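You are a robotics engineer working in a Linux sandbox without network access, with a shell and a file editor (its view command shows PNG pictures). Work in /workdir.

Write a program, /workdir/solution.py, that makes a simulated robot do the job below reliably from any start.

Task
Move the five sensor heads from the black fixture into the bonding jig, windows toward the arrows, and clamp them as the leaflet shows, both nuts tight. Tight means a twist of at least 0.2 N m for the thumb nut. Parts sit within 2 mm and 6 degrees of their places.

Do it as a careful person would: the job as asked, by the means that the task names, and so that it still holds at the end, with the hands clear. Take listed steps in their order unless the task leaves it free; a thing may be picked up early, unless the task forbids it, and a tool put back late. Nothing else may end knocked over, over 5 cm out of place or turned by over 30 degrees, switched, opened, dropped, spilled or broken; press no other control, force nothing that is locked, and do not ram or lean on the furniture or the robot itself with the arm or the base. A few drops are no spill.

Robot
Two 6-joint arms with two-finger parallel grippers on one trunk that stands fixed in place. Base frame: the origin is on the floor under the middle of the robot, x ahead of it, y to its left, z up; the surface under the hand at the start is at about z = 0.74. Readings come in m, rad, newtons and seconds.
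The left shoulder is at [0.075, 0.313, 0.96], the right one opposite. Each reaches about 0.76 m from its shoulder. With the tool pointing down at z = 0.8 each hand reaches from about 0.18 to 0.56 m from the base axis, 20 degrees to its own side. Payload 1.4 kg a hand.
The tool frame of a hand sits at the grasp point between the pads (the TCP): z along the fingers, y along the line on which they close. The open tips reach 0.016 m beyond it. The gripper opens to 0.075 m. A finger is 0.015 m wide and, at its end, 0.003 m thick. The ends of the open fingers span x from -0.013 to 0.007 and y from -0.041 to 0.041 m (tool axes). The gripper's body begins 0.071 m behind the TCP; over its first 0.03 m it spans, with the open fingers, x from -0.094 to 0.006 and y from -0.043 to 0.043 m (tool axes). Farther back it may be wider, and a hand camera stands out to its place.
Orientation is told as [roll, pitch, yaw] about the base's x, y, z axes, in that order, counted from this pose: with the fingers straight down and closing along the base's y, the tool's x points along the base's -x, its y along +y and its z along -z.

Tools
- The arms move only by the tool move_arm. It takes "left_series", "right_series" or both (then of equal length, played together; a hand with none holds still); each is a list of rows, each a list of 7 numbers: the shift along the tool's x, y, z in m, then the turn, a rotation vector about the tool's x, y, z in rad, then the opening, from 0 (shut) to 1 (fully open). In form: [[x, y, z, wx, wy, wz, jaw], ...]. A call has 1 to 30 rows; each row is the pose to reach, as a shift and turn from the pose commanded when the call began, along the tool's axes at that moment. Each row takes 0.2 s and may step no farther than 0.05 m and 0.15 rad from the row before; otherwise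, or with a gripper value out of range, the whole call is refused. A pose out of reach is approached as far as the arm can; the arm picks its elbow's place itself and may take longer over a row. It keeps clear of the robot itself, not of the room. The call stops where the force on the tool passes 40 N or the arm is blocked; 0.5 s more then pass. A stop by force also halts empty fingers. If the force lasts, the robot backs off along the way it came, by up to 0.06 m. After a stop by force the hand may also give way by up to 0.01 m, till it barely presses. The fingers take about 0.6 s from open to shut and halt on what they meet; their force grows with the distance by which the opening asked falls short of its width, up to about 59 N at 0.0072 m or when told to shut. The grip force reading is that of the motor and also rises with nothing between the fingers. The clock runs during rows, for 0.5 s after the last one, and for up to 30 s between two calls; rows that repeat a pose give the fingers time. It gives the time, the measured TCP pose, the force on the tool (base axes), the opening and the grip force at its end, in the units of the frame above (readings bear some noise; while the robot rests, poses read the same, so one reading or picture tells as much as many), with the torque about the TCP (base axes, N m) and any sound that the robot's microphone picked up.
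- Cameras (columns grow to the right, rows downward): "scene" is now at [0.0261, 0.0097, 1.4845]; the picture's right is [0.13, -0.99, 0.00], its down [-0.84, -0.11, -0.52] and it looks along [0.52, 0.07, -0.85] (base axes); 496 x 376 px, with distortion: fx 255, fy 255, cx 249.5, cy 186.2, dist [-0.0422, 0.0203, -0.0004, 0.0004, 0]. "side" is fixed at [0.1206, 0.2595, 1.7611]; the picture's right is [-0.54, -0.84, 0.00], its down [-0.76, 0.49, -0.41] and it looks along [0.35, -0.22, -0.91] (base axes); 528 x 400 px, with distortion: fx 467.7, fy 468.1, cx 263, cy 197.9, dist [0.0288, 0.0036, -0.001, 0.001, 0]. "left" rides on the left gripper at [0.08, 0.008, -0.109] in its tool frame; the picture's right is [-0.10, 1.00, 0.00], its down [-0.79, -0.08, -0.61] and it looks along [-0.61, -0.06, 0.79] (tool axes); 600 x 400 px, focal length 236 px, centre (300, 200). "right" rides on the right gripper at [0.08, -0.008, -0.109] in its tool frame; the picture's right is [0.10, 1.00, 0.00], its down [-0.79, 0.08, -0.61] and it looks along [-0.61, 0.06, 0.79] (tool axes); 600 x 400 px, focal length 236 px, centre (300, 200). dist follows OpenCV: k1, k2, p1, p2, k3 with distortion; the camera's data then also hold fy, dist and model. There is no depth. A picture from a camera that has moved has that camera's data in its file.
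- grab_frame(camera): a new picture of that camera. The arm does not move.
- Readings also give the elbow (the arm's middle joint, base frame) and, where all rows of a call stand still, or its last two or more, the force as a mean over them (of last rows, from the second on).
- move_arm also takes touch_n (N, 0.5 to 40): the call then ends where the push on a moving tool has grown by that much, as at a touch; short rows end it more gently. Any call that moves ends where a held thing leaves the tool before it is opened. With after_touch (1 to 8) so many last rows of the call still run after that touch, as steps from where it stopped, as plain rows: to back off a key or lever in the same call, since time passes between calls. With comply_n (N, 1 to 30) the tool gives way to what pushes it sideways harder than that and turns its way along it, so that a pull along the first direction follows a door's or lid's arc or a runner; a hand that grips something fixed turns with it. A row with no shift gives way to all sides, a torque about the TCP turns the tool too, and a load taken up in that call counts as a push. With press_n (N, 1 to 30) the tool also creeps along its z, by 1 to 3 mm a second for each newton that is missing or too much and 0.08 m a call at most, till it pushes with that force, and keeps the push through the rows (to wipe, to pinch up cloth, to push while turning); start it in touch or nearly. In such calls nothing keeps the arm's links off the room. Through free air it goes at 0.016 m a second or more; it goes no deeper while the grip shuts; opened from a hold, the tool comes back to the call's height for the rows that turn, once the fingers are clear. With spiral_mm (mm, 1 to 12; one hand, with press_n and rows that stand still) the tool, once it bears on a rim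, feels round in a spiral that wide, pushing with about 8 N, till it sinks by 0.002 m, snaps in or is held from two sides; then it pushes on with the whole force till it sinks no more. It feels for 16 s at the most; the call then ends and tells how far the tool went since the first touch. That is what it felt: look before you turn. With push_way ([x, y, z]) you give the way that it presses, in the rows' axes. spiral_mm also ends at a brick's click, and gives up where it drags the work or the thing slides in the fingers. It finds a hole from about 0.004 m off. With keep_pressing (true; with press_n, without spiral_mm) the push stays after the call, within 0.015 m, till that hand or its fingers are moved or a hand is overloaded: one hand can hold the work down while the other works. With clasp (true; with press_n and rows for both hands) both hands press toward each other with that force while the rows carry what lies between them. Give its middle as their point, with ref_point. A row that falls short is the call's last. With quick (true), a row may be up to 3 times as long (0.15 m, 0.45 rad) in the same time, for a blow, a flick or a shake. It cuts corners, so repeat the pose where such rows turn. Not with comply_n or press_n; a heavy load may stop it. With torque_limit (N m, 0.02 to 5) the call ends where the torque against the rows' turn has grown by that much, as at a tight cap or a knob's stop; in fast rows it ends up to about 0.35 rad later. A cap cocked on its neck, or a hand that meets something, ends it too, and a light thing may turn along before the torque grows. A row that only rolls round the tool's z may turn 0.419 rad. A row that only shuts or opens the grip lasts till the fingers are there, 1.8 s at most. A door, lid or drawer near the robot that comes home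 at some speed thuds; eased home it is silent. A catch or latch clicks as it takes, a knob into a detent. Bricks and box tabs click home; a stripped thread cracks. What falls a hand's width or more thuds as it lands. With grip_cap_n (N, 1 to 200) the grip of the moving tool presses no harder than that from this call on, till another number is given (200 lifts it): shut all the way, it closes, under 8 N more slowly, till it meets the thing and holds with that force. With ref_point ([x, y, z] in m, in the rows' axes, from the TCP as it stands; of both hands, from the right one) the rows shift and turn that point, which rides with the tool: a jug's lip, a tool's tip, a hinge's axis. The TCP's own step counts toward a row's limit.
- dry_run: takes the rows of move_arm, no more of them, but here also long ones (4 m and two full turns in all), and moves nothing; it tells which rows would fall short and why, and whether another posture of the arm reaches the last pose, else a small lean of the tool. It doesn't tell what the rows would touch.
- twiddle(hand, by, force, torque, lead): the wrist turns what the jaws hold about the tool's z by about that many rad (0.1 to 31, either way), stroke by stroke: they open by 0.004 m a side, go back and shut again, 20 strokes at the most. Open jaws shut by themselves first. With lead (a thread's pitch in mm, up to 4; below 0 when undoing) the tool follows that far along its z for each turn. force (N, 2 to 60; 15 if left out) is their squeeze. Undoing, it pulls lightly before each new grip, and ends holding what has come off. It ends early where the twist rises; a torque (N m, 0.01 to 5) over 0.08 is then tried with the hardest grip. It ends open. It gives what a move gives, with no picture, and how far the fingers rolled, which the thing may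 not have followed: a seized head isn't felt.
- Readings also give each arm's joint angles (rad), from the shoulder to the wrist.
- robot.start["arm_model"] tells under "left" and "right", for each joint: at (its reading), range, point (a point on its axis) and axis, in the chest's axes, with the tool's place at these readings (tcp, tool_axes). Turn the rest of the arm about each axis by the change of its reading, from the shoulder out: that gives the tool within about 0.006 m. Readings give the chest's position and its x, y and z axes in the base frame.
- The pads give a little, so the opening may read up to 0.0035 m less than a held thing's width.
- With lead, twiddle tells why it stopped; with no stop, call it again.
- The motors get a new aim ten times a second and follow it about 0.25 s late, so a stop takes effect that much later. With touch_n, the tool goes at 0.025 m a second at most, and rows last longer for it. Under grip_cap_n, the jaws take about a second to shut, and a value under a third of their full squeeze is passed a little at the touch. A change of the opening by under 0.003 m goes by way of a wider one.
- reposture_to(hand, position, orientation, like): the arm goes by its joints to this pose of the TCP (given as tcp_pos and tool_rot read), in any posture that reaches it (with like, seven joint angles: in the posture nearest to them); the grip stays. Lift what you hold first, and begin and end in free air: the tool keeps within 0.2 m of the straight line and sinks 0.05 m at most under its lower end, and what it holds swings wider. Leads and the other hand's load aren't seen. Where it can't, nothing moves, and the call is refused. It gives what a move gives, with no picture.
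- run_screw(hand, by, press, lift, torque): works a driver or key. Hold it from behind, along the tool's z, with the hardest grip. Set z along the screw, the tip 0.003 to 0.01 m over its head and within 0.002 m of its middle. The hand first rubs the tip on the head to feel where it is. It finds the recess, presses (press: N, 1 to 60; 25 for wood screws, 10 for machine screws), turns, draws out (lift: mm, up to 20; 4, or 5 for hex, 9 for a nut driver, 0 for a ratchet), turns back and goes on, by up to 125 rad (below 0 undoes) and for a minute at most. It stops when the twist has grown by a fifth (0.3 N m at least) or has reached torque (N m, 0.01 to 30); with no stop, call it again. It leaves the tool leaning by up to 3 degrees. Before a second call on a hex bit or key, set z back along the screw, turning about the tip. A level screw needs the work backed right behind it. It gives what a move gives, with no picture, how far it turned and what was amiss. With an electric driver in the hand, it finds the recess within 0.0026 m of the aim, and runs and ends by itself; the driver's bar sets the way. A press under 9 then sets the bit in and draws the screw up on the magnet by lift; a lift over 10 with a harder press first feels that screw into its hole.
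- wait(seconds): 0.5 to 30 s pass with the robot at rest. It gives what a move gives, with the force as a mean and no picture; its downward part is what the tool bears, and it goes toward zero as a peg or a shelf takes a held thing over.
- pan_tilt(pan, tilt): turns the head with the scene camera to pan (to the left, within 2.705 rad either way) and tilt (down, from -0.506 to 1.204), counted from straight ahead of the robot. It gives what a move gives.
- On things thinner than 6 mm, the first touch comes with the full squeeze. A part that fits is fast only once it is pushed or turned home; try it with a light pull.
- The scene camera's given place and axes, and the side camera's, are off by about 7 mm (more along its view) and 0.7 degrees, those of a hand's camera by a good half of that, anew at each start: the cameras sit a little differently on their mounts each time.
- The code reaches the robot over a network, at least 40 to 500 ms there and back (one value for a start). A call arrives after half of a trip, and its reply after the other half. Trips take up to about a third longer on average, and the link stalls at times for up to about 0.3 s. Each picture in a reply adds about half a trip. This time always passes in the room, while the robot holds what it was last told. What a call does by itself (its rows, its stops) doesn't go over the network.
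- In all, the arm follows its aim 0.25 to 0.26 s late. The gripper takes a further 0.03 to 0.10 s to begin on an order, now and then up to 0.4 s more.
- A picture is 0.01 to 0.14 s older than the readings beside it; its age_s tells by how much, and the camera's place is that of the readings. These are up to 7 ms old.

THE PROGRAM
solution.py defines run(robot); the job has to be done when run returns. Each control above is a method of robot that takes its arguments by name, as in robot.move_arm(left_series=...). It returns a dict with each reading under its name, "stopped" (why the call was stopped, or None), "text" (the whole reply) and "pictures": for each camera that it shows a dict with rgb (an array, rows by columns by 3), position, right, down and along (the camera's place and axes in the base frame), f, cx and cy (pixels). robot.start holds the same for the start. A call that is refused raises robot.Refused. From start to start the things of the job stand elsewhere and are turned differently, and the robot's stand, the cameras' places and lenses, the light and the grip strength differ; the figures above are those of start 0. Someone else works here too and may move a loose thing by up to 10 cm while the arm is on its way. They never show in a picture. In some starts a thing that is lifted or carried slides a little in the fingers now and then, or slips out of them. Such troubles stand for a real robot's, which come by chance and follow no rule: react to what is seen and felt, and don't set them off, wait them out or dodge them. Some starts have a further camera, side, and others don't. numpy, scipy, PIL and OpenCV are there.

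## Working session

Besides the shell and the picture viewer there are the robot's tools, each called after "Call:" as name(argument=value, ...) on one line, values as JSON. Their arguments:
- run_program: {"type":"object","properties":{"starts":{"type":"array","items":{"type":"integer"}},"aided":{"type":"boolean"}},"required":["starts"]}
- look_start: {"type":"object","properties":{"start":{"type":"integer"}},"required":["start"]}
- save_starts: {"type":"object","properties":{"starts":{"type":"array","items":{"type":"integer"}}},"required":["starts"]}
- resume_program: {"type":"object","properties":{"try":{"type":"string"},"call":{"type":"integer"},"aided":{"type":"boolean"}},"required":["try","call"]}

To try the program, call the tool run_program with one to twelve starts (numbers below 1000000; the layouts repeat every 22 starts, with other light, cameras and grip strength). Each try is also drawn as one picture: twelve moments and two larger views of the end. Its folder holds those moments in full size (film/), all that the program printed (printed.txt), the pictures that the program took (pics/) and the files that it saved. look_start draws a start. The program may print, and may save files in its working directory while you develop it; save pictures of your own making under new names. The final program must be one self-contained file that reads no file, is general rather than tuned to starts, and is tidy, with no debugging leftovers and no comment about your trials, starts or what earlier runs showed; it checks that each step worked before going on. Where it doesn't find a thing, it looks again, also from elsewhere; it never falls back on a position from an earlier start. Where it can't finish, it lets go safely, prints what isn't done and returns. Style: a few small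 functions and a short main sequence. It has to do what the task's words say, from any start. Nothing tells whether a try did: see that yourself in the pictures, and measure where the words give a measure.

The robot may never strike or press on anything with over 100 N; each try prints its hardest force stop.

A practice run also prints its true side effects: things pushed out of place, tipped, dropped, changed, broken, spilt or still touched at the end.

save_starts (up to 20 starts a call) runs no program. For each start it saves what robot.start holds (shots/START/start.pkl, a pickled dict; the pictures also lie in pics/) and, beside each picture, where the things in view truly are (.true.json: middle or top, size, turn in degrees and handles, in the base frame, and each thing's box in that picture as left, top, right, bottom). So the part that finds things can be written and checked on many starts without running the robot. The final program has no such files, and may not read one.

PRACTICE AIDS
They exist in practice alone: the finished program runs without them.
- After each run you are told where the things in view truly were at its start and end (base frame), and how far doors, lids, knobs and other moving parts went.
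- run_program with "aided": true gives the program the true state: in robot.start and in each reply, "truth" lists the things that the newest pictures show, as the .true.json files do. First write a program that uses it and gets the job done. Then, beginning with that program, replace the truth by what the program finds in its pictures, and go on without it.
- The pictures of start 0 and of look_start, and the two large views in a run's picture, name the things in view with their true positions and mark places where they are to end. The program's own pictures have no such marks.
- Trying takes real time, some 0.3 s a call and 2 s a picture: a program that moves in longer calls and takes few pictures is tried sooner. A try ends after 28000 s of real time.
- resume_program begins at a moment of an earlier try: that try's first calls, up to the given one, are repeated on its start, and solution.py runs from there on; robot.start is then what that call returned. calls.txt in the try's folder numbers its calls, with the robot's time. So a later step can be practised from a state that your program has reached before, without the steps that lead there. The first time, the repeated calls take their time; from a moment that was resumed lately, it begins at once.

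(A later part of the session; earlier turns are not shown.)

```bash
cd /workdir; cat src/a_*.py src/b_*.py src/c_*.py
```

```text
"""Loads five sensor heads into the bonding jig and clamps them: heads, pads, bar, thumb nuts.

All places are told in the jig's frame: the origin is the middle of its plate's top, the arrows
point along -x, z is up. Poses are 4 x 4 matrices; units are m, rad, N and s.
"""
import itertools

import cv2
import numpy as np
from numpy.linalg import inv, norm
from scipy.spatial import ConvexHull
from scipy.spatial.transform import Rotation

MM, DEG = 1e-3, np.pi / 180
EX, EY, EZ = np.eye(3)
TABLE = -12 * MM


class Trouble(Exception):
    """A step did not work."""


# ---------------------------------------------------------------- geometry

def pose(shift=(0, 0, 0), turn=(0, 0, 0)):
    T = np.eye(4)
    T[:3, :3], T[:3, 3] = cv2.Rodrigues(np.array(turn, float))[0], shift
    return T


def twist(T):
    """The shift and rotation vector of a pose."""
    return np.r_[T[:3, 3], Rotation.from_matrix(T[:3, :3]).as_rotvec()]


def apply(T, points):
    return np.asarray(points) @ T[:3, :3].T + T[:3, 3]


def carried(T):
    """Turns a small motion of a frame into that of a frame that rides on it at T."""
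    R = T[:3, :3].T
    return np.block([[R, R @ np.cross(np.eye(3), T[:3, 3]).T], [0 * R, R]])


def flat(x, y, z, yaw=0.0):
    return pose((x, y, z), yaw * EZ)


def heading(T):
    return np.arctan2(T[1, 0], T[0, 0])


def wrapped(angle, period=2 * np.pi):
    return (angle + period / 2) % period - period / 2


def downward(yaw, lean=0.0, roll=0.0):
    """A tool that points down, leant away from its camera and rolled sideways."""
    return pose(turn=yaw * EZ) @ pose(turn=roll * EX) @ pose(turn=(np.pi - lean) * EY)


def spread(shift, turn):
    """Six tolerances from mm and degrees, each given for all axes or for x, y, z."""
    return np.r_[np.ones(3) * shift * MM, np.ones(3) * turn * DEG]

def block(length, width, low, high):
    """The corners of an upright box about the z axis."""
    return np.array(list(itertools.product((-length / 2, length / 2), (-width / 2, width / 2), (low, high))))


def solid(points):
    """The bounding planes of the convex body around some points."""
    return np.unique(ConvexHull(points).equations.round(7), axis=0)


def outside(planes, points):
    return (points @ planes[:, :3].T + planes[:, 3]).max(-1)


def hidden(planes, eye, points, margin):
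    """Which points a body, grown by margin, hides from the eye."""
    a = planes[:, :3] @ eye + planes[:, 3] - margin
    b = points @ planes[:, :3].T + planes[:, 3] - margin
    t = a / np.where(a == b, 1e-12, a - b)
    return np.where(a >= b, t, 0).max(1).clip(0) < np.where(a < b, t, 1).min(1).clip(None, 1)


# ---------------------------------------------------------------- what the things look like

BLUER, GREENER, BRIGHTER, ANY = np.array([-1., 0, 1]), np.array([-.5, 1, -.5]), np.ones(3) / 3, np.zeros(3)
EDGE, OUTLINE, CREASE = (0, 1, 1), (0, 1, 0), (0, 0, 1)


def line(a, b, faces, tint, shown, step):
    """Samples along an edge (in mm): place, direction, the normals of its two faces, the change of
    colour on its way out, and whether it shows when none, one or both of the faces do."""
    a, b = np.array(a, float), np.array(b, float)
    n = max(1, int(norm(b - a) / step))
    return [np.r_[(a + (b - a) * (k + .5) / n) * MM, (b - a) / norm(b - a), *faces, tint, shown] for k in range(n)]


def prism(corners, top, bottom=None, tint=ANY, shown=EDGE, step=2.0):
    """The edges of an upright prism on a counter-clockwise polygon; without bottom, of its top alone."""
    ring = np.array(corners, float)
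    sides = np.roll(ring, -1, 0) - ring
    normals = np.c_[sides[:, 1], -sides[:, 0], 0 * ring[:, 0]] / norm(sides, axis=1)[:, None]
    rows = []
    for a, b, n, before in zip(ring, ring + sides, normals, np.roll(normals, 1, 0)):
        rows += line([*a, top], [*b, top], (EZ, n), tint, shown, step)
        if bottom is not None:
            rows += line([*a, bottom], [*b, bottom], (-EZ, n), tint, shown, step)
            rows += line([*a, bottom], [*a, top], (before, n), tint, OUTLINE, step)
    return rows


def oblong(length, width, x=0.0, y=0.0):
    return [(x + i * length / 2, y + j * width / 2) for i, j in ((-1, -1), (1, -1), (1, 1), (-1, 1))]


def circle(radius, x=0.0, y=0.0, n=24):
    a = np.arange(n) * 2 * np.pi / n
    return np.c_[x + radius * np.cos(a), y + radius * np.sin(a)]


POCKETS = np.arange(-2, 3) * 36.0
STUDS = np.array([-108.0, 108.0])


def jig_edges():
    rows = prism(oblong(95, 269), -.6, tint=BLUER, shown=OUTLINE, step=6)
    rows += prism(oblong(35.7, 183.6), 3.5, step=6) + prism(oblong(8, 110, -40.85), 0, step=7)
    for y in POCKETS:
        rows += prism([(-31.7, y), (-21.4, y - 5.7), (-21.4, y + 5.7)], 0, tint=-BLUER, step=3)
        for rim in oblong(27.2, 19.3, 0, y), oblong(23.2, 15.2, 0, y)[::-1]:
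            rows += prism(rim, 5.85, tint=-BRIGHTER, shown=CREASE, step=6)
    for y in STUDS:
        rows += prism(circle(5.9, 0, y), 21.6, shown=CREASE) + prism(circle(2.07, 0, y, 8), 43, shown=OUTLINE)
        rows += [row for row in prism(circle(2.97, 0, y), 40, 26) if row[5] > .9]
    for x, y in oblong(75.9, 250):
        rows += prism(circle(1.85, x, y, 8), 4, tint=BRIGHTER)
    return np.array(rows)


def shaped(corners, top, bottom, tint, step=1.5):
    """The edges of a prism whose outline shows a change of tint and whose creases show any change."""
    return prism(corners, top, bottom, tint, OUTLINE, step) + prism(corners, top, None, ANY, CREASE, step)


class Kind:
    """A sort of thing: its size in mm, its edges, the turns that leave it alike, how high it is gripped."""

    def __init__(self, name, size, edges, turns, entry, grip_height=3, squeeze=4.5, likeness=.55):
        self.name, self.size, self.edges, self.likeness = name, np.array(size) * MM, np.array(edges), likeness
        self.turns, self.grip_height = np.arange(turns) * 2 * np.pi / turns, grip_height * MM
        self.headings = np.arange(-4, 5, 2) * DEG if size[0] > 100 else np.arange(0, 360 / turns, 15) * DEG
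        self.entry, self.squeeze, self.corners = entry * MM, squeeze * MM, block(*self.size[:2], 0, self.size[2])

    def alike(self, T):
        return [T @ pose(turn=turn * EZ) for turn in self.turns]


JIG_EDGES = jig_edges()
JIG_BLOCKS = [block(96, 270, -12, 0) * MM, block(36, 184, 0, 4) * MM,
              *((block(w, w, 0, top) + (0, y, 0)) * MM for y in STUDS for w, top in ((12, 22), (6, 43)))]
FIXTURE_EDGES = np.array(prism(oblong(70, 200), 22, -12, BRIGHTER, OUTLINE, 4))
FIXTURE_BLOCKS = [block(70, 200, -12, 22) * MM, block(40, 230, -12, 0) * MM]
WINDOW = prism(oblong(8.5, 7.9, -3.97), 10.4, tint=BRIGHTER, step=1)
LABEL = prism(oblong(6.2, 5.4, 5.7, -2.6), 10, tint=BRIGHTER, step=1.3)
HEAD_TOP = np.array(prism(oblong(21.1, 13.05), 10, step=1.5) + WINDOW + LABEL)
HEAD = Kind("sensor head", (21, 13, 10), prism(oblong(21.1, 13.05), 10, shown=OUTLINE, step=1.5) + WINDOW + LABEL, 1, 2, 4.2)
PAD = Kind("pressure pad", (26, 18, 11), shaped(oblong(25.94, 17.98), 10.8, .2, BLUER), 2, 4)
BAR = Kind("clamp bar", (240, 18, 11), shaped(oblong(240.1, 18), 10.73, .45, -GREENER, 3) +
           [row for x in STUDS for row in prism(circle(3.45, x, 0, 16), 10.73, tint=BRIGHTER)], 2, 22.2, 3, 9)
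NUT = Kind("thumb nut", (24.6, 24.6, 14), shaped(circle(12.32, n=40), 13.8, 4.2, BLUER) +
           prism(circle(3.2, n=12), 13.8, tint=BRIGHTER), 24, 5, 4, 6, .38)


# ---------------------------------------------------------------- pictures

class Picture:
    """A camera's picture, with the camera's pose and the bodies that stand in its view."""

    def __init__(self, data, camera, screens=()):
        self.rgb = data["rgb"].astype(np.float32)
        self.camera, self.screens = camera, list(screens)
        self.focal = np.array([data["f"], data.get("fy", data["f"])])
        self.centre = np.array([data["cx"], data["cy"]])
        self.lens = data.get("dist", np.zeros(5))

    def project(self, points):
        """The pixels of points, and which of them lie in the picture."""
        c = apply(inv(self.camera), points)
        x, y = np.moveaxis(c[..., :2] / np.maximum(c[..., 2:], 1e-3), -1, 0).clip(-2, 2)
        k1, k2, p1, p2, k3 = self.lens
        r = x * x + y * y
        g = 1 + r * (k1 + r * (k2 + r * k3))
        px = np.stack([x * g + 2 * p1 * x * y + p2 * (r + 2 * x * x),
                       y * g + 2 * p2 * x * y + p1 * (r + 2 * y * y)], -1) * self.focal + self.centre
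        return px, (px > 3).all(-1) & (px < np.array(self.rgb.shape[1::-1]) - 4).all(-1)

    def displaced(self, point, shift, leeway):
        """The likeliest motion of a point that shifts its pixel; leeway holds the ways it may go, as columns."""
        goal, way = self.project(point)[0] + shift, np.zeros(3)
        for _ in range(2):
            px = self.project(point + leeway @ way)[0]
            J = (self.project(point + leeway @ way + leeway.T / 10)[0] - px).T * 10
            way = np.linalg.lstsq(J, goal - px + J @ way)[0]
        return leeway @ way

    def colours(self, px):
        px = px.astype(np.float32)
        return cv2.remap(self.rgb, px[..., 0], px[..., 1], cv2.INTER_CUBIC).clip(0, 255)

    def showing(self, edges, T, margin):
        """The edge samples of a thing at T that the camera can see."""
        eye, points = self.camera[:3, 3], apply(T, edges[:, :3])
        back = apply(inv(T), eye) - edges[:, :3]
        faces = ((back * edges[:, 6:9]).sum(1) > 0).astype(int) + ((back * edges[:, 9:12]).sum(1) > 0)
        keep = (edges[np.arange(len(edges)), 15 + faces] > 0) & self.project(points)[1]
        for planes in self.screens:
            keep &= ~hidden(planes, eye, points, margin)
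        return edges[keep]

    def normals(self, edges, T):
        """The pixels of edge samples, and the way out across the edge at each."""
        px, ahead, out = (self.project(apply(T, edges[:, :3] + 1e-4 * d))[0]
                          for d in (0, edges[:, 3:6], edges[:, 9:12]))
        normal = (ahead - px)[:, ::-1] * (1, -1) / (norm(ahead - px, axis=1)[:, None] + 1e-12)
        return px, normal * np.where((normal * (out - px)).sum(1) < 0, -1, 1)[:, None]

    def find_edges(self, edges, T, reach):
        """For each sample: its normal in the picture, the nearest fitting edge along it, and if there is one."""
        px, normal = self.normals(edges, T)
        along, s = normal[:, ::-1] * (1, -1), np.arange(-reach - 1, reach + 1.1, .5)
        grid = px[:, None] + s[:, None] * normal[:, None]
        profile = np.mean([self.colours(grid + k * along[:, None]) for k in (-1, 0, 1)], 0)
        rise = norm(profile[:, 2:] - profile[:, :-2], axis=2)
        shade = np.log(profile + 12)
        tinted = ((shade[:, 2:] - shade[:, :-2]) * edges[:, None, 12:15]).sum(2) > .025
        tinted |= ~edges[:, 12:15].any(1)[:, None]
        a, b, c = rise[:, :-2], rise[:, 1:-1], rise[:, 2:]
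        score = np.sqrt(b) * ((b >= a) & (b > c) & (b > 6) & tinted[:, 1:-1]) * np.exp(-(s[2:-2] / reach) ** 2)
        offset = s[2:-2] + .25 * (a - c) / np.minimum(a - 2 * b + c, -1e-6)
        found = px + offset[np.arange(len(px)), score.argmax(1)][:, None] * normal
        return normal, found, score.max(1) > 0

    def fit(self, edges, guess, doubt, reaches=(6, 3, 2, 1.5), about=np.eye(4), start=None):
        """The pose at which a thing's edges match the picture, and which samples do. The guess is
        good to within doubt, which is told for a frame that rides on the thing at about."""
        T, trust = guess if start is None else start, carried(about).T @ np.diag(doubt ** -2) @ carried(about)
        for reach in reaches:
            seen = self.showing(edges, T, MM)
            if len(seen) < 10:
                return guess, np.zeros(1, bool)
            normal, found, good = self.find_edges(seen, T, reach)
            if reach > 4:
                good &= seen[:, 12:15].any(1) & (seen[:, 16] > 0)
            for _ in range(4):
                miss = ((self.project(apply(T, seen[:, :3]))[0] - found) * normal).sum(1)
                M = inv(self.camera) @ T
                c = apply(M, seen[:, :3])
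                g = np.c_[normal, -(normal * c[:, :2]).sum(1) / c[:, 2]] @ M[:3, :3] * self.focal[0] / c[:, 2:]
                J, scale = np.c_[g, np.cross(seen[:, :3], g)], reach / 3
                w = good / (scale * (1 + (miss / scale) ** 2)) ** 2
                step = np.linalg.solve(J.T @ (J * w[:, None]) + trust, J.T @ (w * miss) + trust @ twist(inv(guess) @ T))
                T = T @ pose(-step[:3], -step[3:])
        return T, good & (np.abs(miss) < .7)

    def search(self, edges, guesses, span, leeway):
        """Slides each guess over the picture, up to span m, to where its edges meet the strongest ones."""
        shade = cv2.GaussianBlur(np.sqrt(self.rgb), (0, 0), .7)
        dx, dy = (cv2.Sobel(shade, cv2.CV_32F, *order) / 8 for order in ((1, 0), (0, 1)))
        r = 1 + int(span * self.focal[0] / norm(guesses[0][:3, 3] - self.camera[:3, 3]))
        maps, found = {}, []
        for T in guesses:
            seen = self.showing(edges, T, 0)
            if len(seen) < 10:
                continue
            px, normal = self.normals(seen, T)
            score = np.zeros((2 * r + 1, 2 * r + 1), np.float32)
            for (u, v), k, tint in zip(px.round().astype(int), np.arctan2(*normal.T[::-1]) * 8 / np.pi, seen[:, 12:15]):
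                key = (round(k) % 16, *tint)
                if key not in maps:
                    a = key[0] * np.pi / 8
                    across, along = dx * np.cos(a) + dy * np.sin(a), dy * np.cos(a) - dx * np.sin(a)
                    rise = norm(across, axis=2) * (across @ tint >= 0) - norm(along, axis=2)
                    maps[key] = np.pad(cv2.dilate(rise.clip(0, .5).astype(np.float32), None), r)
                score += maps[key][v:v + 2 * r + 1, u:u + 2 * r + 1]
            score = cv2.GaussianBlur(score, (0, 0), .8)
            shift = np.array(np.unravel_index(score.argmax(), score.shape))[::-1] - r
            moved = self.displaced(apply(T, seen[:, :3]).mean(0), shift, T[:3, :3] @ leeway)
            found.append((score.max() / len(seen), T, pose(moved) @ T))
        return [item[1:] for item in sorted(found, key=lambda item: -item[0])]

    def find(self, kind, guesses, span, doubt, about=np.eye(4)):
        """The pose of a part that lies within span of one of some guesses, and the share of its edges that fit."""
        starts = self.search(kind.edges, guesses, span, about[:3, :3] * doubt[:3])[:8]
        if kind is BAR:
            starts = [(guess, T @ pose(((inv(T) @ guess)[0, 3] + x) * EX)) for guess, T in starts[:1]
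                      for x in np.arange(-span, span, .002)]
        fits = [self.fit(kind.edges, guess, doubt, (3, 2, 1.5, 1.5), about, T) for guess, T in starts]
        if kind is HEAD:
            fits = sorted(fits, key=lambda fit: self.fit(HEAD_TOP, fit[0], doubt / 100, (1.5,))[1].mean())[-1:]
        return max(((T, matched.mean()) for T, matched in fits), key=lambda fit: fit[1], default=(guesses[0], 0))
# ---------------------------------------------------------------- the arms

LINKS = [(0, 0, 0), (.02, 0, 0), (0, 0, .264), (-.06, 0, .245), (0, 0, .074), (0, 0, 0)]
AXES = np.array([EZ, EY, EY, EY, EX, EZ])
REACH = np.array([.044, 0, .16635])
LOWEST, HIGHEST = np.array([-2, -1.5, .58, -1.52, -1.5, -2.04]), np.array([2, 2, 3, 1.52, 1.5, 2.04])
SHOULDER = np.eye(6)[1]
BIAS = np.array([0, -6, -5, 0, -2, 0]) * 1e-3
FRICTION = np.array([8, 0, 16, 17, 14, 16]) * 1e-3
STICTION = np.array([15, 44, 25, 24, 22, 23]) * 1e-3
FINE = np.array([1.5, 1.5, 1.5, .9, .9, 2]) * 1e-3
PLAY = np.array([2.6, .5, .7, .3, 1.6, 1.3]) * 1e-3
ERRORS = np.r_[[.01, .01, .01, .06, .05, .03], [.03] * 6, spread(1, .7), spread(np.array([15, 15, 3]), np.array([.3, .3, 1.5]))]


def forward(q):
    """The tool's pose at joint angles q, and how it moves (in its own axes) with each joint."""
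    T, joints = np.eye(4), []
    for link, axis, angle in zip(LINKS, AXES, q):
        T = T @ pose(link, axis * angle)
        joints.append(np.r_[T[:3, 3], T[:3, :3] @ axis])
    T = T @ pose(REACH)
    places, axes = np.hsplit(np.array(joints), 2)
    return T, np.hstack([np.cross(axes, T[:3, 3] - places) @ T[:3, :3], axes @ T[:3, :3]]).T


def backward(T):
    """The joint angles of a tool pose, elbow up; out of reach, the arm is stretched toward it."""
    x, y, z = T[:3, 3] - T[:3, :3] @ REACH
    yaw = np.arctan2(y, x)
    M = flat(0, 0, 0, -yaw) @ T
    pitch = np.arctan2(M[0, 2], M[2, 2]) % (2 * np.pi)
    out, up = np.hypot(x, y) - .02 - .074 * np.sin(pitch), z - .074 * np.cos(pitch)
    upper, fore, crook = .264, np.hypot(.06, .245), np.arctan2(.06, .245)
    bend = np.arccos(np.clip((out ** 2 + up ** 2 - upper ** 2 - fore ** 2) / (2 * upper * fore), -1, 1))
    bend = max(bend, LOWEST[2] + .04 - crook)
    shoulder = np.arctan2(out, up) - np.arctan2(fore * np.sin(bend), upper + fore * np.cos(bend))
    elbow = bend + crook
    return np.array([yaw, shoulder, elbow, pitch - shoulder - elbow, -np.arcsin(M[1, 2]), np.arctan2(M[1, 0], M[1, 1])])


def friction(q):
    """How far each joint trails its command; the shoulder does so the more, the farther the arm reaches."""
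    return FRICTION + SHOULDER * .064 * np.hypot(*forward(q)[0][:2, 3])


def levers(q):
    """How far the weight of the hand hangs out from each joint."""
    T, J = forward(q)
    return -(T[:3, :3] @ (carried(pose((-.03, 0, -.1))) @ J)[:3])[2]


OPEN = .075
TIP = np.array([7, 0, 15.5]) * MM
FINGER = np.array([(x, y, z) for z, back, thick in ((16, -4, 3), (0, -20, 7), (-22, -45, 15), (-60, -94, 26))
                   for x in (back, 7) for y in (0, thick)]) * MM
PALM = np.array(list(itertools.product((-94, 7), (-50, 50), (-62, -130)))) * MM
CAMERA = block(24, 24, -24, 0) * MM


def tap(step):
    """How far beyond its friction a joint is tapped to move it by step."""
    return step + np.sqrt(step * .006)


def camera_pose(data):
    axes = Rotation.from_matrix(np.array([data["right"], data["down"], data["along"]]).T)
    return pose(data["position"], axes.as_rotvec())


def fingers(gap):
    return [(FINGER + (0, gap / 2, 0)) * (1, side, 1) for side in (-1, 1)]


class Arm:
    """An arm with its hand camera. It learns from pictures of the jig where its tool truly is."""

    def __init__(self, robot, side):
        self.robot, self.side, self.sign = robot, side, 1 if side == "left" else -1
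        self.base = pose((.06, .3 * self.sign, .96))
        self.root, self.errors, self.fix, self.views = self.base, np.zeros(len(ERRORS)), np.eye(4), []
        self.held, self.grip, self.fixed, self.rest = None, None, False, None
        self.jaw, self.command, self.astray, self.stiction = OPEN, None, True, np.outer((1, 1), STICTION)
        self.read(robot.start)
        self.mount = inv(self.base @ forward(self.q)[0]) @ camera_pose(robot.start["pictures"][side])

    def read(self, reply):
        """Takes over a reply's readings; the tool's pose adds digits to the joint angles."""
        a = np.array(reply[self.side + "_joint angles"])
        q = np.array([-self.sign * a[0], a[1], a[3], a[4], -self.sign * (a[5] - np.pi / 2), -self.sign * a[6]])
        turn = Rotation.from_euler("xyz", reply[self.side + "_tool_rot"]).as_rotvec()
        T, J = forward(q)
        miss = twist(inv(self.base @ T) @ pose(reply[self.side + "_tcp_pos"], turn) @ downward(0))
        w = np.array([5, 5, 5, 1, 1, 1.])
        self.q = q + np.linalg.lstsq(np.vstack([J * w[:, None], np.eye(6)]), np.r_[w * miss, np.zeros(6)])[0]
        push = 0 if self.command is None else self.command - self.q - BIAS
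        self.link = self.q - PLAY * np.clip(push / friction(self.q), -1, 1)
        self.gap, self.torque = reply[self.side + "_finger_gap"], reply[self.side + "_wrist_torque"][2]
        self.stopped = reply["stopped"] or ("out of reach" in reply["text"] and "out of reach")

    # where the tool is

    def model(self, link):
        """The tool's true pose, and how it changes with the joints and with the arm's errors."""
        offset, sag, hand, stand = self.errors.reshape(4, 6)
        lever, X = levers(link), pose(hand[:3], hand[3:])
        T, J = forward(link + offset + sag * lever)
        J = carried(X) @ J
        return self.root @ pose(stand[:3], stand[3:]) @ T @ X, J, np.hstack([J, J * lever, np.eye(6), carried(T @ X)])

    def learn(self, tool):
        """Fits the arm's errors to one more pose at which the tool was seen."""
        if all(np.abs(self.link - link).max() > .05 for link, _ in self.views):
            self.views.append((self.link, tool))
            w = 1 / spread(.7, .2)
            for _ in range(2):
                A, b = [np.diag(1 / ERRORS)], [-self.errors / ERRORS]
                for link, seen in self.views:
                    T, _, change = self.model(link)
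                    A.append(change * w[:, None])
                    b.append(twist(inv(T) @ seen) * w)
                self.errors += np.linalg.lstsq(np.vstack(A), np.concatenate(b))[0]

    @property
    def tool(self):
        return self.fix @ self.model(self.link)[0]

    def joints(self, T):
        """The joint angles that put the tool at T."""
        offset, sag, hand, stand = self.errors.reshape(4, 6)
        q = backward(inv(self.fix @ self.root @ pose(stand[:3], stand[3:])) @ T @ inv(pose(hand[:3], hand[3:])))
        return q - offset - sag * levers(q)

    def room(self, T):
        """How far each joint is from its limits with the tool at T."""
        offset, _, hand, stand = self.errors.reshape(4, 6)
        q = backward(inv(self.root @ pose(stand[:3], stand[3:])) @ T @ pose(-hand[:3], -hand[3:])) - offset * (1, 1, 0, 1, 1, 1)
        return np.minimum(q - LOWEST, HIGHEST - q)

    def grab(self):
        return self.robot.grab_frame(camera=self.side)["pictures"][self.side]

    def picture(self, data, bodies=()):
        hand = [solid(apply(self.tool, points)) for points in (*fingers(self.gap), PALM)]
        return Picture(data, self.tool @ self.mount, [*hand, *map(solid, bodies)])

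    # moving

    def send(self, commands, jaw=None, after=0, hold=2):
        """Commands the joints through a series of angles, and the jaws to a new gap after some of them."""
        series = [np.r_[self.command, self.jaw]]
        for k, q in enumerate(np.clip(commands, LOWEST, HIGHEST)):
            before, gap = series[-1][:6], self.jaw if jaw is None or k < after else jaw
            step = twist(inv(forward(before)[0]) @ forward(q)[0])
            rows = max(norm(step[:3]) / .046, norm(step[3:]) / .14, np.abs(q - before).max() / .15)
            series += [np.r_[row, gap] for row in np.linspace(before, q, 2 + int(rows))[1:]]
        series = series[1:] + series[-1:] * hold
        for part in np.array_split(series, 1 + len(series) // 22):
            origin = inv(forward(self.command)[0])
            rows = [[*twist(origin @ forward(row[:6])[0]).tolist(), min(1.0, float(row[6]) / OPEN)] for row in part]
            reply = self.robot.move_arm(**{self.side + "_series": rows})
            self.command, self.jaw = part[-1, :6], part[-1, 6]
            self.read(reply)
            if self.stopped:
                self.command, self.rest, self.astray = self.q, self.q.copy(), True
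                raise Trouble(f"the {self.side} arm stopped: {self.stopped}")

    def follow(self, path, **options):
        """Takes the joints through a series of angles, leading each by its friction."""
        way = np.clip(np.diff([self.q, *path], axis=0) / .002, -1, 1)
        self.send(path + BIAS + way * [friction(q) for q in path], **options)
        self.rest = self.link + BIAS

    def line(self, start, end, step):
        """Joint angles that take the tool from start to end, round the shoulder and turning about the upright."""
        ends = []
        for T in start, end:
            x, y, z = T[:3, 3] - self.root[:3, 3]
            yaw, roll, pitch = Rotation.from_matrix(T[:3, :3] @ downward(0)[:3, :3]).as_euler("ZXY")
            bearing = np.arctan2(y, x)
            ends.append(np.array([np.hypot(x, y), z, bearing, wrapped(yaw - bearing), roll, -pitch]))
        n = 1 + int((np.abs(ends[1] - ends[0]) * (1, 1, .5, .3, .3, .3)).max() / step)
        return [self.joints(pose(self.root[:3, 3] + (r * np.cos(bearing), r * np.sin(bearing), z)) @
                            downward(bearing + yaw, lean, roll))
                for r, z, bearing, yaw, roll, lean in np.linspace(*ends, n + 1)[1:]]

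    def slide(self, T, step):
        self.follow(self.line(self.tool, T, step))

    def travel(self, T, height=.09, jaw=None):
        """Goes to T by way of a height that clears all on the table; only there do the jaws change."""
        stops = [self.tool, *(pose((0, 0, max(0, height - X[2, 3]))) @ X for X in (self.tool, T)), T]
        up, over, down = (self.line(a, b, step) for a, b, step in zip(stops, stops[1:], (.02, .035, .012)))
        self.follow(up + over + down, jaw=jaw, after=len(up) + 1, hold=3)

    def repost(self, T):
        """Goes to a pose of the readings by the joints, which also settles what is commanded."""
        q = backward(inv(self.base) @ T)
        like = [-self.sign * q[0], q[1], 0, q[2], q[3], np.pi / 2 - self.sign * q[4], -self.sign * q[5]]
        turn = Rotation.from_matrix((T @ inv(downward(0)))[:3, :3]).as_euler("xyz")
        reply = self.robot.reposture_to(hand=self.side, position=T[:3, 3].tolist(), orientation=turn.tolist(),
                                        like=list(map(float, like)))
        self.command, self.astray = q, False
        self.read(reply)

    def park(self):
        """Goes out of the scene camera's view."""
        parking = pose((.19, .55 * self.sign, .96)) @ downward(self.sign * 1.0)
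        if self.command is not None and norm(self.base @ forward(self.q)[0] - parking) > .2:
            self.travel(self.root @ inv(self.base) @ parking)
        if self.astray:
            self.repost(parking)

    def swing(self, link, height):
        """The joint angles at which the shoulder alone has brought the tool to some height."""
        for _ in range(3):
            T, J, _ = self.model(link)
            link = link + SHOULDER * (height - (self.fix @ T)[2, 3]) / (T[2, :3] @ J[:3, 1])
        return link

    def sink(self, depth, command=None):
        """Lowers or lifts the tool slowly by the shoulder alone, which keeps it true to its arc.
        It starts from rest, or goes on from a command that already leads the shoulder."""
        step = self.swing(self.link, self.tool[2, 3] - depth)[1] - self.link[1]
        if command is None:
            command = self.rest + np.sign(step) * friction(self.q) * SHOULDER
        self.send(np.linspace(command, command + step * SHOULDER, 2 + int(abs(step) / .007))[1:])
        self.rest[1] = self.link[1] + BIAS[1]

    def sink_to(self, height):
        """Lowers the tool nearly to some height, and in short steps the rest of the way."""
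        self.sink(self.tool[2, 3] - height - MM)
        for _ in range(5):
            if self.tool[2, 3] - height > 1.2 * MM:
                self.sink(min(self.tool[2, 3] - height, 2.5 * MM), self.command)

    def lift(self, height):
        """Lifts the tool by about some height, or more."""
        goal = self.tool[2, 3] + height
        self.sink(-height)
        for _ in range(2):
            if goal - self.tool[2, 3] > 2.5 * MM:
                self.sink(self.tool[2, 3] - goal, self.command)

    def bear(self, depth):
        """Lowers the tool by depth, and on by enough to be sure that it bears on what lies there."""
        self.sink(depth + 9 * friction(self.q)[1] ** 2)

    def set_gap(self, gap):
        """Eases off any push, then opens or shuts the jaws."""
        self.send([self.rest] * 4, jaw=gap, after=3, hold=4)

    def correction(self, goal, tolerance, about):
        """The joint steps after which the shoulder alone takes the tool to goal, by the wrist alone where that
        will do, and by how many tolerances it would miss now. These are for a frame that rides on the tool."""
        T, J, _ = self.model(self.swing(self.link, goal[2, 3]))
        W = carried(about) / tolerance[:, None]
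        miss, J = W @ twist(inv(self.fix @ T) @ goal), W @ J
        for moved in (0, 1, 0, 1, 1, 1), (1, 1, 0, 1, 1, 1):
            step = np.linalg.solve((J * moved).T @ (J * moved) + np.eye(6) / .3 ** 2, (J * moved).T @ miss)
            if norm(miss - J @ step) < .75:
                break
        return step * (1 - SHOULDER), norm(miss)

    def nudge(self, step, taps=2):
        """Moves some joints by a small step, in short taps that just break their friction."""
        goal = self.link + step
        for least in (FINE, *[2 * FINE] * (taps - 1)):
            before = self.link
            way = np.sign(goal - before) * (np.abs(goal - before) > least) * (np.abs(step) > FINE)
            if not way.any():
                break
            miss, side = (goal - before) * way, ((way > 0).astype(int), np.arange(6))
            start = np.where(way, before + BIAS, self.rest)
            self.send(start + way * np.array([self.stiction[side] + tap(miss), miss]), hold=0)
            self.rest = np.where(way, self.link + BIAS, self.rest)
            self.stiction[side] += np.clip(tap(miss) - tap((way * (self.link - before)).clip(0)), -.006, .006) / 2
```

```bash
cd /workdir; cat src/d_*.py src/e_*.py src/f_*.py src/g_*.py
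```

```text
# ---------------------------------------------------------------- calibration

def viewpoint(arm, target, turn=0.0, lean=.2, distance=.2, above=.12):
    """A tool pose from which the camera sees target beside the fingers, turned from straight out."""
    x, y = np.asarray(target[:2]) - arm.root[:2, 3]
    for turn, lean, distance in np.linspace((turn, lean, distance), (turn / 3, .8, distance + .08), 12):
        T = downward(np.arctan2(y, x) + turn, lean)
        T[:3, 3] = target - apply(T @ arm.mount, np.array([0, -above - .12, 1]) * distance)
        if arm.room(T).min() > .12:
            break
    return T


def find_fingertips(arm, shots):
    """Corrects the camera's place on the hand by where the open fingers end in its pictures."""
    grey = np.max([shot["rgb"][140:230, 190:410] for shot in shots], axis=(0, 3)).astype(float)
    tips = []
    for k, half in enumerate(np.hsplit(cv2.resize(grey, None, fx=4, fy=4, interpolation=cv2.INTER_CUBIC), 2)):
        level = .45 * np.percentile(half[:60], 25) + .55 * np.percentile(half[-60:], 10)
        labels = cv2.connectedComponents((half < level).astype(np.uint8))[1]
        v, u = np.nonzero(labels == np.bincount(labels[-1])[1:].argmax() + 1)
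        tips.append(((u[v < v.min() + 8].mean() + .5) / 4 + 189.5 + 110 * k, v.min() / 4 + 139.5))
    rays = np.c_[(np.array(tips) - (shots[0]["cx"], shots[0]["cy"])) / shots[0]["f"], (1, 1)] @ arm.mount[:3, :3].T
    depths = np.linalg.lstsq((rays * [[-1], [1]]).T, (arm.gap + 4 * MM) * EY)[0]
    arm.mount[:3, 3] = TIP - depths @ rays / 2


def calibrate(arm):
    """Looks at the jig from several sides, to learn where the fingers and the camera truly are."""
    tour = []
    for turn, lean, distance in ((-.4, .3, .26), (-.9, .2, .2), (-.4, .6, .2), (0, .15, .19), (.5, .5, .21), (1.1, .3, .2)):
        arm.travel(viewpoint(arm, np.zeros(3), -arm.sign * turn, lean, distance), jaw=OPEN)
        tour.append((arm.link, arm.grab()))
    find_fingertips(arm, [shot for _, shot in tour])
    for arm.link, shot in tour:
        picture, fits = arm.picture(shot), []
        for a, b in itertools.product(range(-2, 3) if len(arm.views) < 2 else (-.5, 0, .5), repeat=2):
            guess = picture.camera @ pose(turn=(a * .05, b * .05, 0)) @ inv(picture.camera)
            fits.append(picture.fit(JIG_EDGES, guess, spread(20, 6), (12, 12, 8, 4, 2, 1.5)))
        jig, matched = max(fits, key=lambda fit: fit[1].sum())
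        if matched.mean() > .65:
            arm.learn(inv(jig) @ arm.tool)
    if len(arm.views) < 4:
        raise Trouble(f"the {arm.side} camera does not find the jig")
# ---------------------------------------------------------------- finding things on the table

CELL = 2 * MM


class Thing:
    """A part, the pose it was last seen in, and how far off that may be."""

    def __init__(self, kind, T, rough=True):
        self.kind, self.pose, self.rough = kind, T, rough

    def body(self):
        length, width, height = self.kind.size
        if self.kind is NUT or (self.rough and self.kind is not BAR):
            radius = (length if self.kind is NUT else np.hypot(length, width)) / 2 + self.rough * 2 * MM
            return apply(self.pose, [(x, y, z) for x, y in circle(radius, n=12) for z in (0, height)])
        return apply(self.pose, block(length + self.rough * 6 * MM, width + self.rough * 6 * MM, 0, height))


class TopView:
    """A picture laid flat on the table, and how much warmer, greener and lighter than the table each place is."""

    def __init__(self, picture):
        self.picture = picture
        x, y = np.meshgrid(np.arange(-.32, .36, CELL), np.arange(-.72, .66, CELL), indexing="ij")
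        self.places = np.dstack([x, y, 0 * x])
        px, self.shown = picture.project(self.places)
        for planes in picture.screens:
            self.shown[self.shown] = ~hidden(planes, picture.camera[:3, 3], self.places[self.shown], 6 * MM)
        shade = np.log(picture.colours(px) + 12)
        middle = shade[self.shown & (np.abs(x) < .2) & (np.abs(y) < .45)]
        shade = shade - np.median(middle[middle @ BLUER >= np.percentile(middle @ BLUER, 40)], 0)
        self.warm, self.green, self.light = (cv2.blur(shade @ tint, (2, 2)) for tint in (-BLUER, GREENER, BRIGHTER))
        self.grey = (self.warm > .15) & (self.warm < .55) & (np.abs(self.green) < .07) & (self.light > -.55)

    def patches(self, mask, height, closing=1, opening=3):
        """The pose, length, width and cells of each patch of a mask, taken to lie at some height."""
        mask = (mask & self.shown).astype(np.uint8)
        for operation, size in (cv2.MORPH_CLOSE, closing), (cv2.MORPH_OPEN, opening):
            mask = cv2.morphologyEx(mask, operation, np.ones((size, size)))
        count, labels = cv2.connectedComponents(mask)
        for cells in (labels == k for k in range(1, count)):
            (x, y), sides, angle = cv2.minAreaRect(self.raised(self.places[cells], height)[:, :2].astype(np.float32))
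            yield flat(x, y, height, (angle + 90 * (sides[0] < sides[1])) * DEG), max(sides), min(sides), cells

    def raised(self, places, height):
        eye = self.picture.camera[:3, 3]
        return eye + (places - eye) * (height - eye[2]) / (places[..., 2:] - eye[2])

    def oblongs(self, mask, height, length, width):
        """The poses of the patches that have about this size, the likeliest first."""
        found = [(abs(np.log(a / length)) + abs(np.log(b / width)), T) for T, a, b, _ in self.patches(mask, height, 5, 5)]
        return [T for miss, T in sorted(found, key=lambda item: item[0]) if miss < .6]


def find_jig(picture):
    """The jig's pose: a grey plate of the right size whose edges fit, with its blue arrows toward -x."""
    view = TopView(picture)
    for T in view.oblongs(view.grey, 0, .27, .096):
        ways = [T @ pose(turn=turn * EZ) for turn in (np.pi / 2, -np.pi / 2)]
        arrows = np.array([[(x, y, 0) for x in (-28, -25, -22)] for y in POCKETS]) * MM
        T = max(ways, key=lambda T: (np.log(picture.colours(picture.project(apply(T, arrows))[0]) + 12) @ BLUER).max(1).sum())
        doubt = spread(np.array([10, 10, 3]), np.array([.3, .3, 3]))
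        jig, matched = max((picture.fit(JIG_EDGES, T @ flat(x, 0, 0), doubt, (5, 5, 3, 2, 1.5)) for x in (-.005, 0, .005)),
                           key=lambda fit: fit[1].sum())
        if matched.mean() > .5:
            return jig
    return None


def find_leaflet(view):
    """The body of the leaflet's stand, from the near edge of its big white face."""
    for _, length, width, cells in view.patches(view.grey & (view.light > -.25) & (view.places[..., 0] > .05), TABLE, 5, 9):
        if .3 < length < .8 and np.abs(view.places[cells][:, 1]).min() < .3:
            outline = view.raised(view.places[cells], TABLE)[:, :2]
            ring = outline[ConvexHull(outline).vertices]
            a, b = max(zip(ring, np.roll(ring, -1, 0)), key=lambda side: side[0][1] - side[1][1])
            T = flat(*(a + b) / 2, TABLE, np.arctan2(b[0] - a[0], a[1] - b[1]))
            across = apply(inv(T), np.c_[outline, 0 * outline[:, 0]])
            ends = across[across[:, 0] < .015, 1]
            return [apply(T, [(x, y, z) for x, z in ((0, 0), (.19, 0), (.09, .27)) for y in (ends.min(), ends.max())])]
    return []


class Scenery:
    """The fixture, the tray and the leaflet: what the hands must clear and what parts may lie on."""

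    def __init__(self, view):
        self.leaflet = find_leaflet(view)
        self.blocks, self.trays = list(JIG_BLOCKS), []
        for T in view.oblongs((view.light < -.7) & (view.green < .25), 14 * MM, .21, .085)[:1]:
            guesses = [flat(*T[:2, 3], 0, heading(T) + np.pi / 2) @ flat(x, y, 0) for x in (-.005, .005) for y in (-.01, 0, .01)]
            doubt = spread(np.array([10, 10, .3]), np.array([.3, .3, 3]))
            T = max((view.picture.fit(FIXTURE_EDGES, T, doubt, (5, 3, 2, 1.5)) for T in guesses), key=lambda fit: fit[1].sum())[0]
            self.fixture = T
            self.blocks += [apply(T, corners) for corners in FIXTURE_BLOCKS]
        self.rims = []
        for T in view.oblongs((view.warm > .25) & (view.green < -.055), TABLE + 6 * MM, .25, .14)[:1]:
            self.tray = T
            self.blocks.append(apply(T, block(250, 140, -6, -2) * MM))
            self.rims += [apply(T, (block(250, 6, -6, 2) + (0, y, 0)) * MM) for y in (-69, 69)]
            self.rims += [apply(T, (block(6, 140, -6, 2) + (x, 0, 0)) * MM) for x in (-124, 124)]
        self.tops = [(corners[:, 2].max(), solid(corners)) for corners in self.blocks]

    def level(self, x, y):
        """The height of what a part at this place lies on."""
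        return max([TABLE, *(top for top, planes in self.tops if outside(planes, np.array([x, y, top - MM])) < 0)])

    def rest(self, view, kind, T):
        """The pose of a part that a patch at T shows, on whatever lies under it."""
        for level in sorted({TABLE, *(top for top, _ in self.tops)}, reverse=True):
            x, y, _ = view.raised(T[:3, 3], level + .6 * kind.size[2])
            if self.level(x, y) >= level:
                return flat(x, y, level, heading(T))

    def parts(self, view):
        """The parts that a top view shows."""
        found = []
        for T, length, width, cells in view.patches(view.warm > .7, 0):
            brass = np.median(view.green[cells] / view.warm[cells] - .15 * (view.warm[cells] - 1)) > .095
            found += [(NUT if brass else PAD, T)] * (.01 < length < .08)
        found += [(BAR, T) for T, length, _, _ in view.patches(view.green > .28, 0, 5) if length > .12]
        colourful = cv2.dilate(((view.warm > .7) | (view.green > .28)).astype(np.uint8), np.ones((9, 9))) > 0
        found += [(HEAD, T) for T, length, width, cells in view.patches(view.grey & ~colourful, 0)
                  if length < .034 and width > .009 and view.light[cells].std() > .06]
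        eye = view.picture.camera[:3, 3]
        return [Thing(kind, self.rest(view, kind, T)) for kind, T in found
                if not any(hidden(solid(body), eye, T[None, :3, 3], 3 * MM)[0] for body in self.leaflet)]
# ---------------------------------------------------------------- choosing grips

PINCH = np.array([3, 0, 13]) * MM


def dots(corners, step):
    """Points along all lines between some corners."""
    return np.vstack([np.linspace(a, b, 2 + int(norm(b - a) / step)) for a, b in itertools.combinations(corners, 2)])


FINGER_DOTS = np.vstack([dots(FINGER[k:k + 8], step * MM) for k, step in ((0, 4), (4, 7), (8, 14))])
PALM_DOTS, CAMERA_DOTS = dots(PALM, .03), dots(CAMERA, .015)


class Grip:
    """A way to hold a part: the tool's pose in the part's frame as it shuts, and once the part has settled
    between the fingers; the width held, how awkward that is, and whether it is fine enough to seat the part."""

    def __init__(self, kind, yaw, lean, roll, along, higher):
        across = abs(np.sin(yaw)) > .5
        self.kind, self.yaw, self.lean, self.roll, self.along = kind, yaw, lean, roll, along
        self.width, self.height = kind.size[0 if across else 1], kind.grip_height + higher
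        self.cost = ((lean / DEG - 18) ** 2 / 200 + (roll / DEG) ** 2 / 60 + across +
                     6 * abs(along) / kind.size[0] + (max(0, abs(along) - .05) / .012) ** 2 + higher / MM)
        self.carry = .09 + abs(along)
        self.fine = lean <= 35 * DEG and not higher and (
            -.06 < along < -.03 if kind is BAR else abs(roll) < 10 * DEG and along >= 0)
        self.take, self.keep = downward(yaw, lean, roll), downward(yaw, lean)
        for T in self.take, self.keep:
            T[:3, 3] = along * flat(0, 0, 0, yaw)[:3, 0] - apply(T, PINCH)
            T[2, 3] += self.height - apply(T, np.vstack(fingers(self.width)))[:, 2].min()

    def opening(self, arm, T):
        """An opening with which the fingers pass the part as the shoulder's arc brings them down to T."""
        ray = T[:3, 3] - arm.root[:3, 3]
        slant = abs(ray[2] * (ray[:2] @ T[:2, 1]) / (ray[:2] @ ray[:2]))
        return self.width + 9 * MM + 2 * slant * (self.kind.size[2] - self.height)


def grips(kind):
    yaws = {HEAD: (0, 90, 180, 270), PAD: (0, 90)}.get(kind, (0,))
    alongs = {BAR: range(-72, 73, 18), PAD: (0, -5), NUT: (2,)}.get(kind, (0,))
    ways = itertools.product(yaws, range(5, 56, 5), range(-32, 33, 8), alongs, (0, 3) if kind in (PAD, NUT) else (0,))
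    return sorted((Grip(kind, yaw * DEG, lean * DEG, roll * DEG, along * MM, higher * MM)
                   for yaw, lean, roll, along, higher in ways), key=lambda grip: grip.cost)


GRIPS = {kind: grips(kind) for kind in (HEAD, PAD, BAR, NUT)}


def clearance(arm, grip, T, tool, solids):
    """How near a hand comes to the table or to some bodies as it holds a part at T; none if they hide the part."""
    points = [(FINGER_DOTS + (0, grip.opening(arm, T @ tool) / 2, 0)) * (1, side, 1) for side in (-1, 1)]
    points = apply(T @ tool, np.vstack([*points, PALM_DOTS, apply(arm.mount, CAMERA_DOTS)]))
    eye, middle = (T @ tool @ arm.mount)[:3, 3], apply(T, [.7 * grip.kind.size * EZ])
    if any(hidden(planes, eye, middle, 0)[0] for planes in solids):
        return 0
    return min(points[:, 2].min() - TABLE, *(outside(planes, points).min() for planes in solids))


def easiest(arm, grip, poses, tool, solids, limit):
    """Of some poses of a part, that in which a hand holds it most easily, with the cost, if that is under limit.
    A stretched arm counts against a pose, for its elbow is unsteady."""
    best, reachable = (limit, None), []
    for T in poses:
        room, (x, y) = arm.room(T @ tool), T[:2, 3] - arm.root[:2, 3]
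        turned = wrapped(heading(T) + grip.yaw - np.arctan2(y, x))
        cost = 2 * max(0, 1 - room.min() / .3) ** 2 + 24 * max(0, .52 - room[2]) ** 2 + turned ** 2 / 8
        reachable += [(cost, T)] * int(room.min() > .07)
    for cost, T in sorted(reachable, key=lambda item: item[0]):
        if cost < best[0]:
            clear = clearance(arm, grip, T, tool, solids)
            cost += 2 * max(0, 1 - clear / (2 * MM)) if clear > .5 * MM else np.inf
            best = min(best, (cost, T), key=lambda item: item[0])
    return best


class Move:
    """The cheapest way to take a part from where it lies to one of some poses in one go."""

    def __init__(self, arms, kind, source, targets, solids, fine=False, limit=30.0):
        self.cost, self.arm = limit, None
        sources, targets = kind.alike(source), [T for target in targets for T in kind.alike(target)]
        for grip, arm in itertools.product(GRIPS[kind], arms):
            if grip.cost < self.cost and (grip.fine or not fine):
                take, source = easiest(arm, grip, sources, grip.take, solids, self.cost - grip.cost)
                if source is not None:
                    keep, target = easiest(arm, grip, targets, grip.keep, solids, self.cost - grip.cost - take)
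                    if target is not None:
                        self.cost, self.arm, self.grip = grip.cost + take + keep, arm, grip
                        self.source, self.target = source, target


def free_spots(bench, thing):
    """Poses on the table before the jig in which a part lies well clear of all else, the handiest first."""
    solids, outline = bench.solids(thing), dots(thing.kind.corners, .01)
    yaws = {HEAD: range(0, 360, 45), PAD: range(0, 180, 45), BAR: (70, 90, 110), NUT: (0,)}[thing.kind]
    middle = np.mean([arm.root[:2, 3] for arm in bench.arms], 0) + (.32, 0)
    places = sorted(itertools.product(np.arange(-.1, -.23, -.03), np.arange(-.24, .25, .04)), key=lambda xy: norm(xy - middle))
    for x, y in places:
        poses = [flat(x, y, TABLE, yaw * DEG) for yaw in yaws]
        yield from (T for T in poses if min(outside(planes, apply(T, outline)).min() for planes in solids) > .022)


def plan(bench, thing, seat):
    """A part's next move: to its seat, or to a free spot from which that is much easier."""
    kind, solids = thing.kind, bench.solids(thing)
    best = Move(bench.arms, kind, thing.pose, [seat], solids, True)
    total = best.cost - 1.5
    for spot in itertools.islice(free_spots(bench, thing), 16):
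        if total < 1.5:
            break
        then = Move(bench.arms, kind, spot, [seat], solids, True, total)
        first = Move(bench.arms, kind, thing.pose, [spot], solids, limit=2 * (total - then.cost))
        if then.arm and first.arm:
            best, total = first, then.cost + first.cost / 2
    if not best.arm:
        raise Trouble(f"no hand can take the {kind.name} where it lies")
    return best
# ---------------------------------------------------------------- the bench

class Bench:
    """The two arms and all that is known about the table."""

    def __init__(self, robot):
        self.robot, self.seated, self.loose, self.strays = robot, {}, [], []
        self.arms = [Arm(robot, side) for side in ("left", "right")]
        self.park()
        for pan, tilt in (0, 1.0), (0, .85), (.3, 1.0), (-.3, 1.0):
            robot.pan_tilt(pan=pan, tilt=tilt)
            shot = robot.grab_frame(camera="scene")["pictures"]["scene"]
            jig = find_jig(Picture(shot, inv(flat(.5, 0, .74 - TABLE)) @ camera_pose(shot)))
            if jig is not None:
                break
        else:
            raise Trouble("the jig is not to be seen")
        world = inv(flat(.5, 0, .74 - TABLE) @ jig)
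        self.camera = world @ camera_pose(shot)
        self.scenery = Scenery(TopView(Picture(shot, self.camera)))
        for arm in self.arms:
            arm.root = flat(*(world @ flat(0, 0, .74 - TABLE))[:2, 3], TABLE - .74, heading(world)) @ arm.base
            calibrate(arm)
            arm.park()

    @property
    def on_jig(self):
        return [*self.seated.values(), *self.strays]

    def park(self, but=None):
        for arm in self.arms:
            if arm is not but:
                arm.park()

    def nearest(self, thing):
        return min(self.arms, key=lambda arm: norm(arm.root[:2, 3] - thing.pose[:2, 3]))

    def survey(self):
        """Finds the loose parts with the scene camera."""
        self.park()
        view = TopView(Picture(self.robot.grab_frame(camera="scene")["pictures"]["scene"], self.camera))
        self.loose = [thing for thing in self.scenery.parts(view) if not self.in_jig(thing)]
        note('survey', loose=[(t.kind.name, t.pose) for t in self.loose])

    def in_jig(self, thing):
        eye = self.camera[:3, 3]
        middle = apply(thing.pose, thing.kind.size * EZ * .6)
        return any(hidden(solid(other.body()), eye, middle[None], 2 * MM)[0] for other in self.on_jig)

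    def solids(self, but):
        scenery = self.scenery
        things = [thing.body() for thing in self.on_jig + self.loose if thing is not but]
        return [solid(body) for body in scenery.blocks + scenery.rims + scenery.leaflet + things]

    def look(self, arm, *at):
        """A picture by a hand's camera, of some things; where it shows the jig, that tells where the tool is."""
        arm.fix, shot = np.eye(4), arm.grab()
        others = [thing.body() for thing in self.on_jig + self.loose if thing not in (*at, arm.held)]
        fixture = self.scenery.blocks[len(JIG_BLOCKS):][:1]
        held = [apply(arm.tool @ arm.hold, arm.held.kind.corners)] if arm.held else []
        jig, matched = arm.picture(shot, others + held + fixture).fit(JIG_EDGES, np.eye(4), spread(1.5, .5), about=arm.tool)
        arm.fixed = matched.mean() > .6 and matched.sum() > 60
        if arm.fixed:
            tool = inv(jig) @ arm.tool
            if matched.sum() > 200:
                arm.learn(tool)
            arm.fix = tool @ inv(arm.tool)
        note('look', side=arm.side, tool=arm.tool, cam=arm.tool @ arm.mount, gap=arm.gap, fixed=arm.fixed, share=matched.mean(), count=matched.sum())
        return arm.picture(shot, others)
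```

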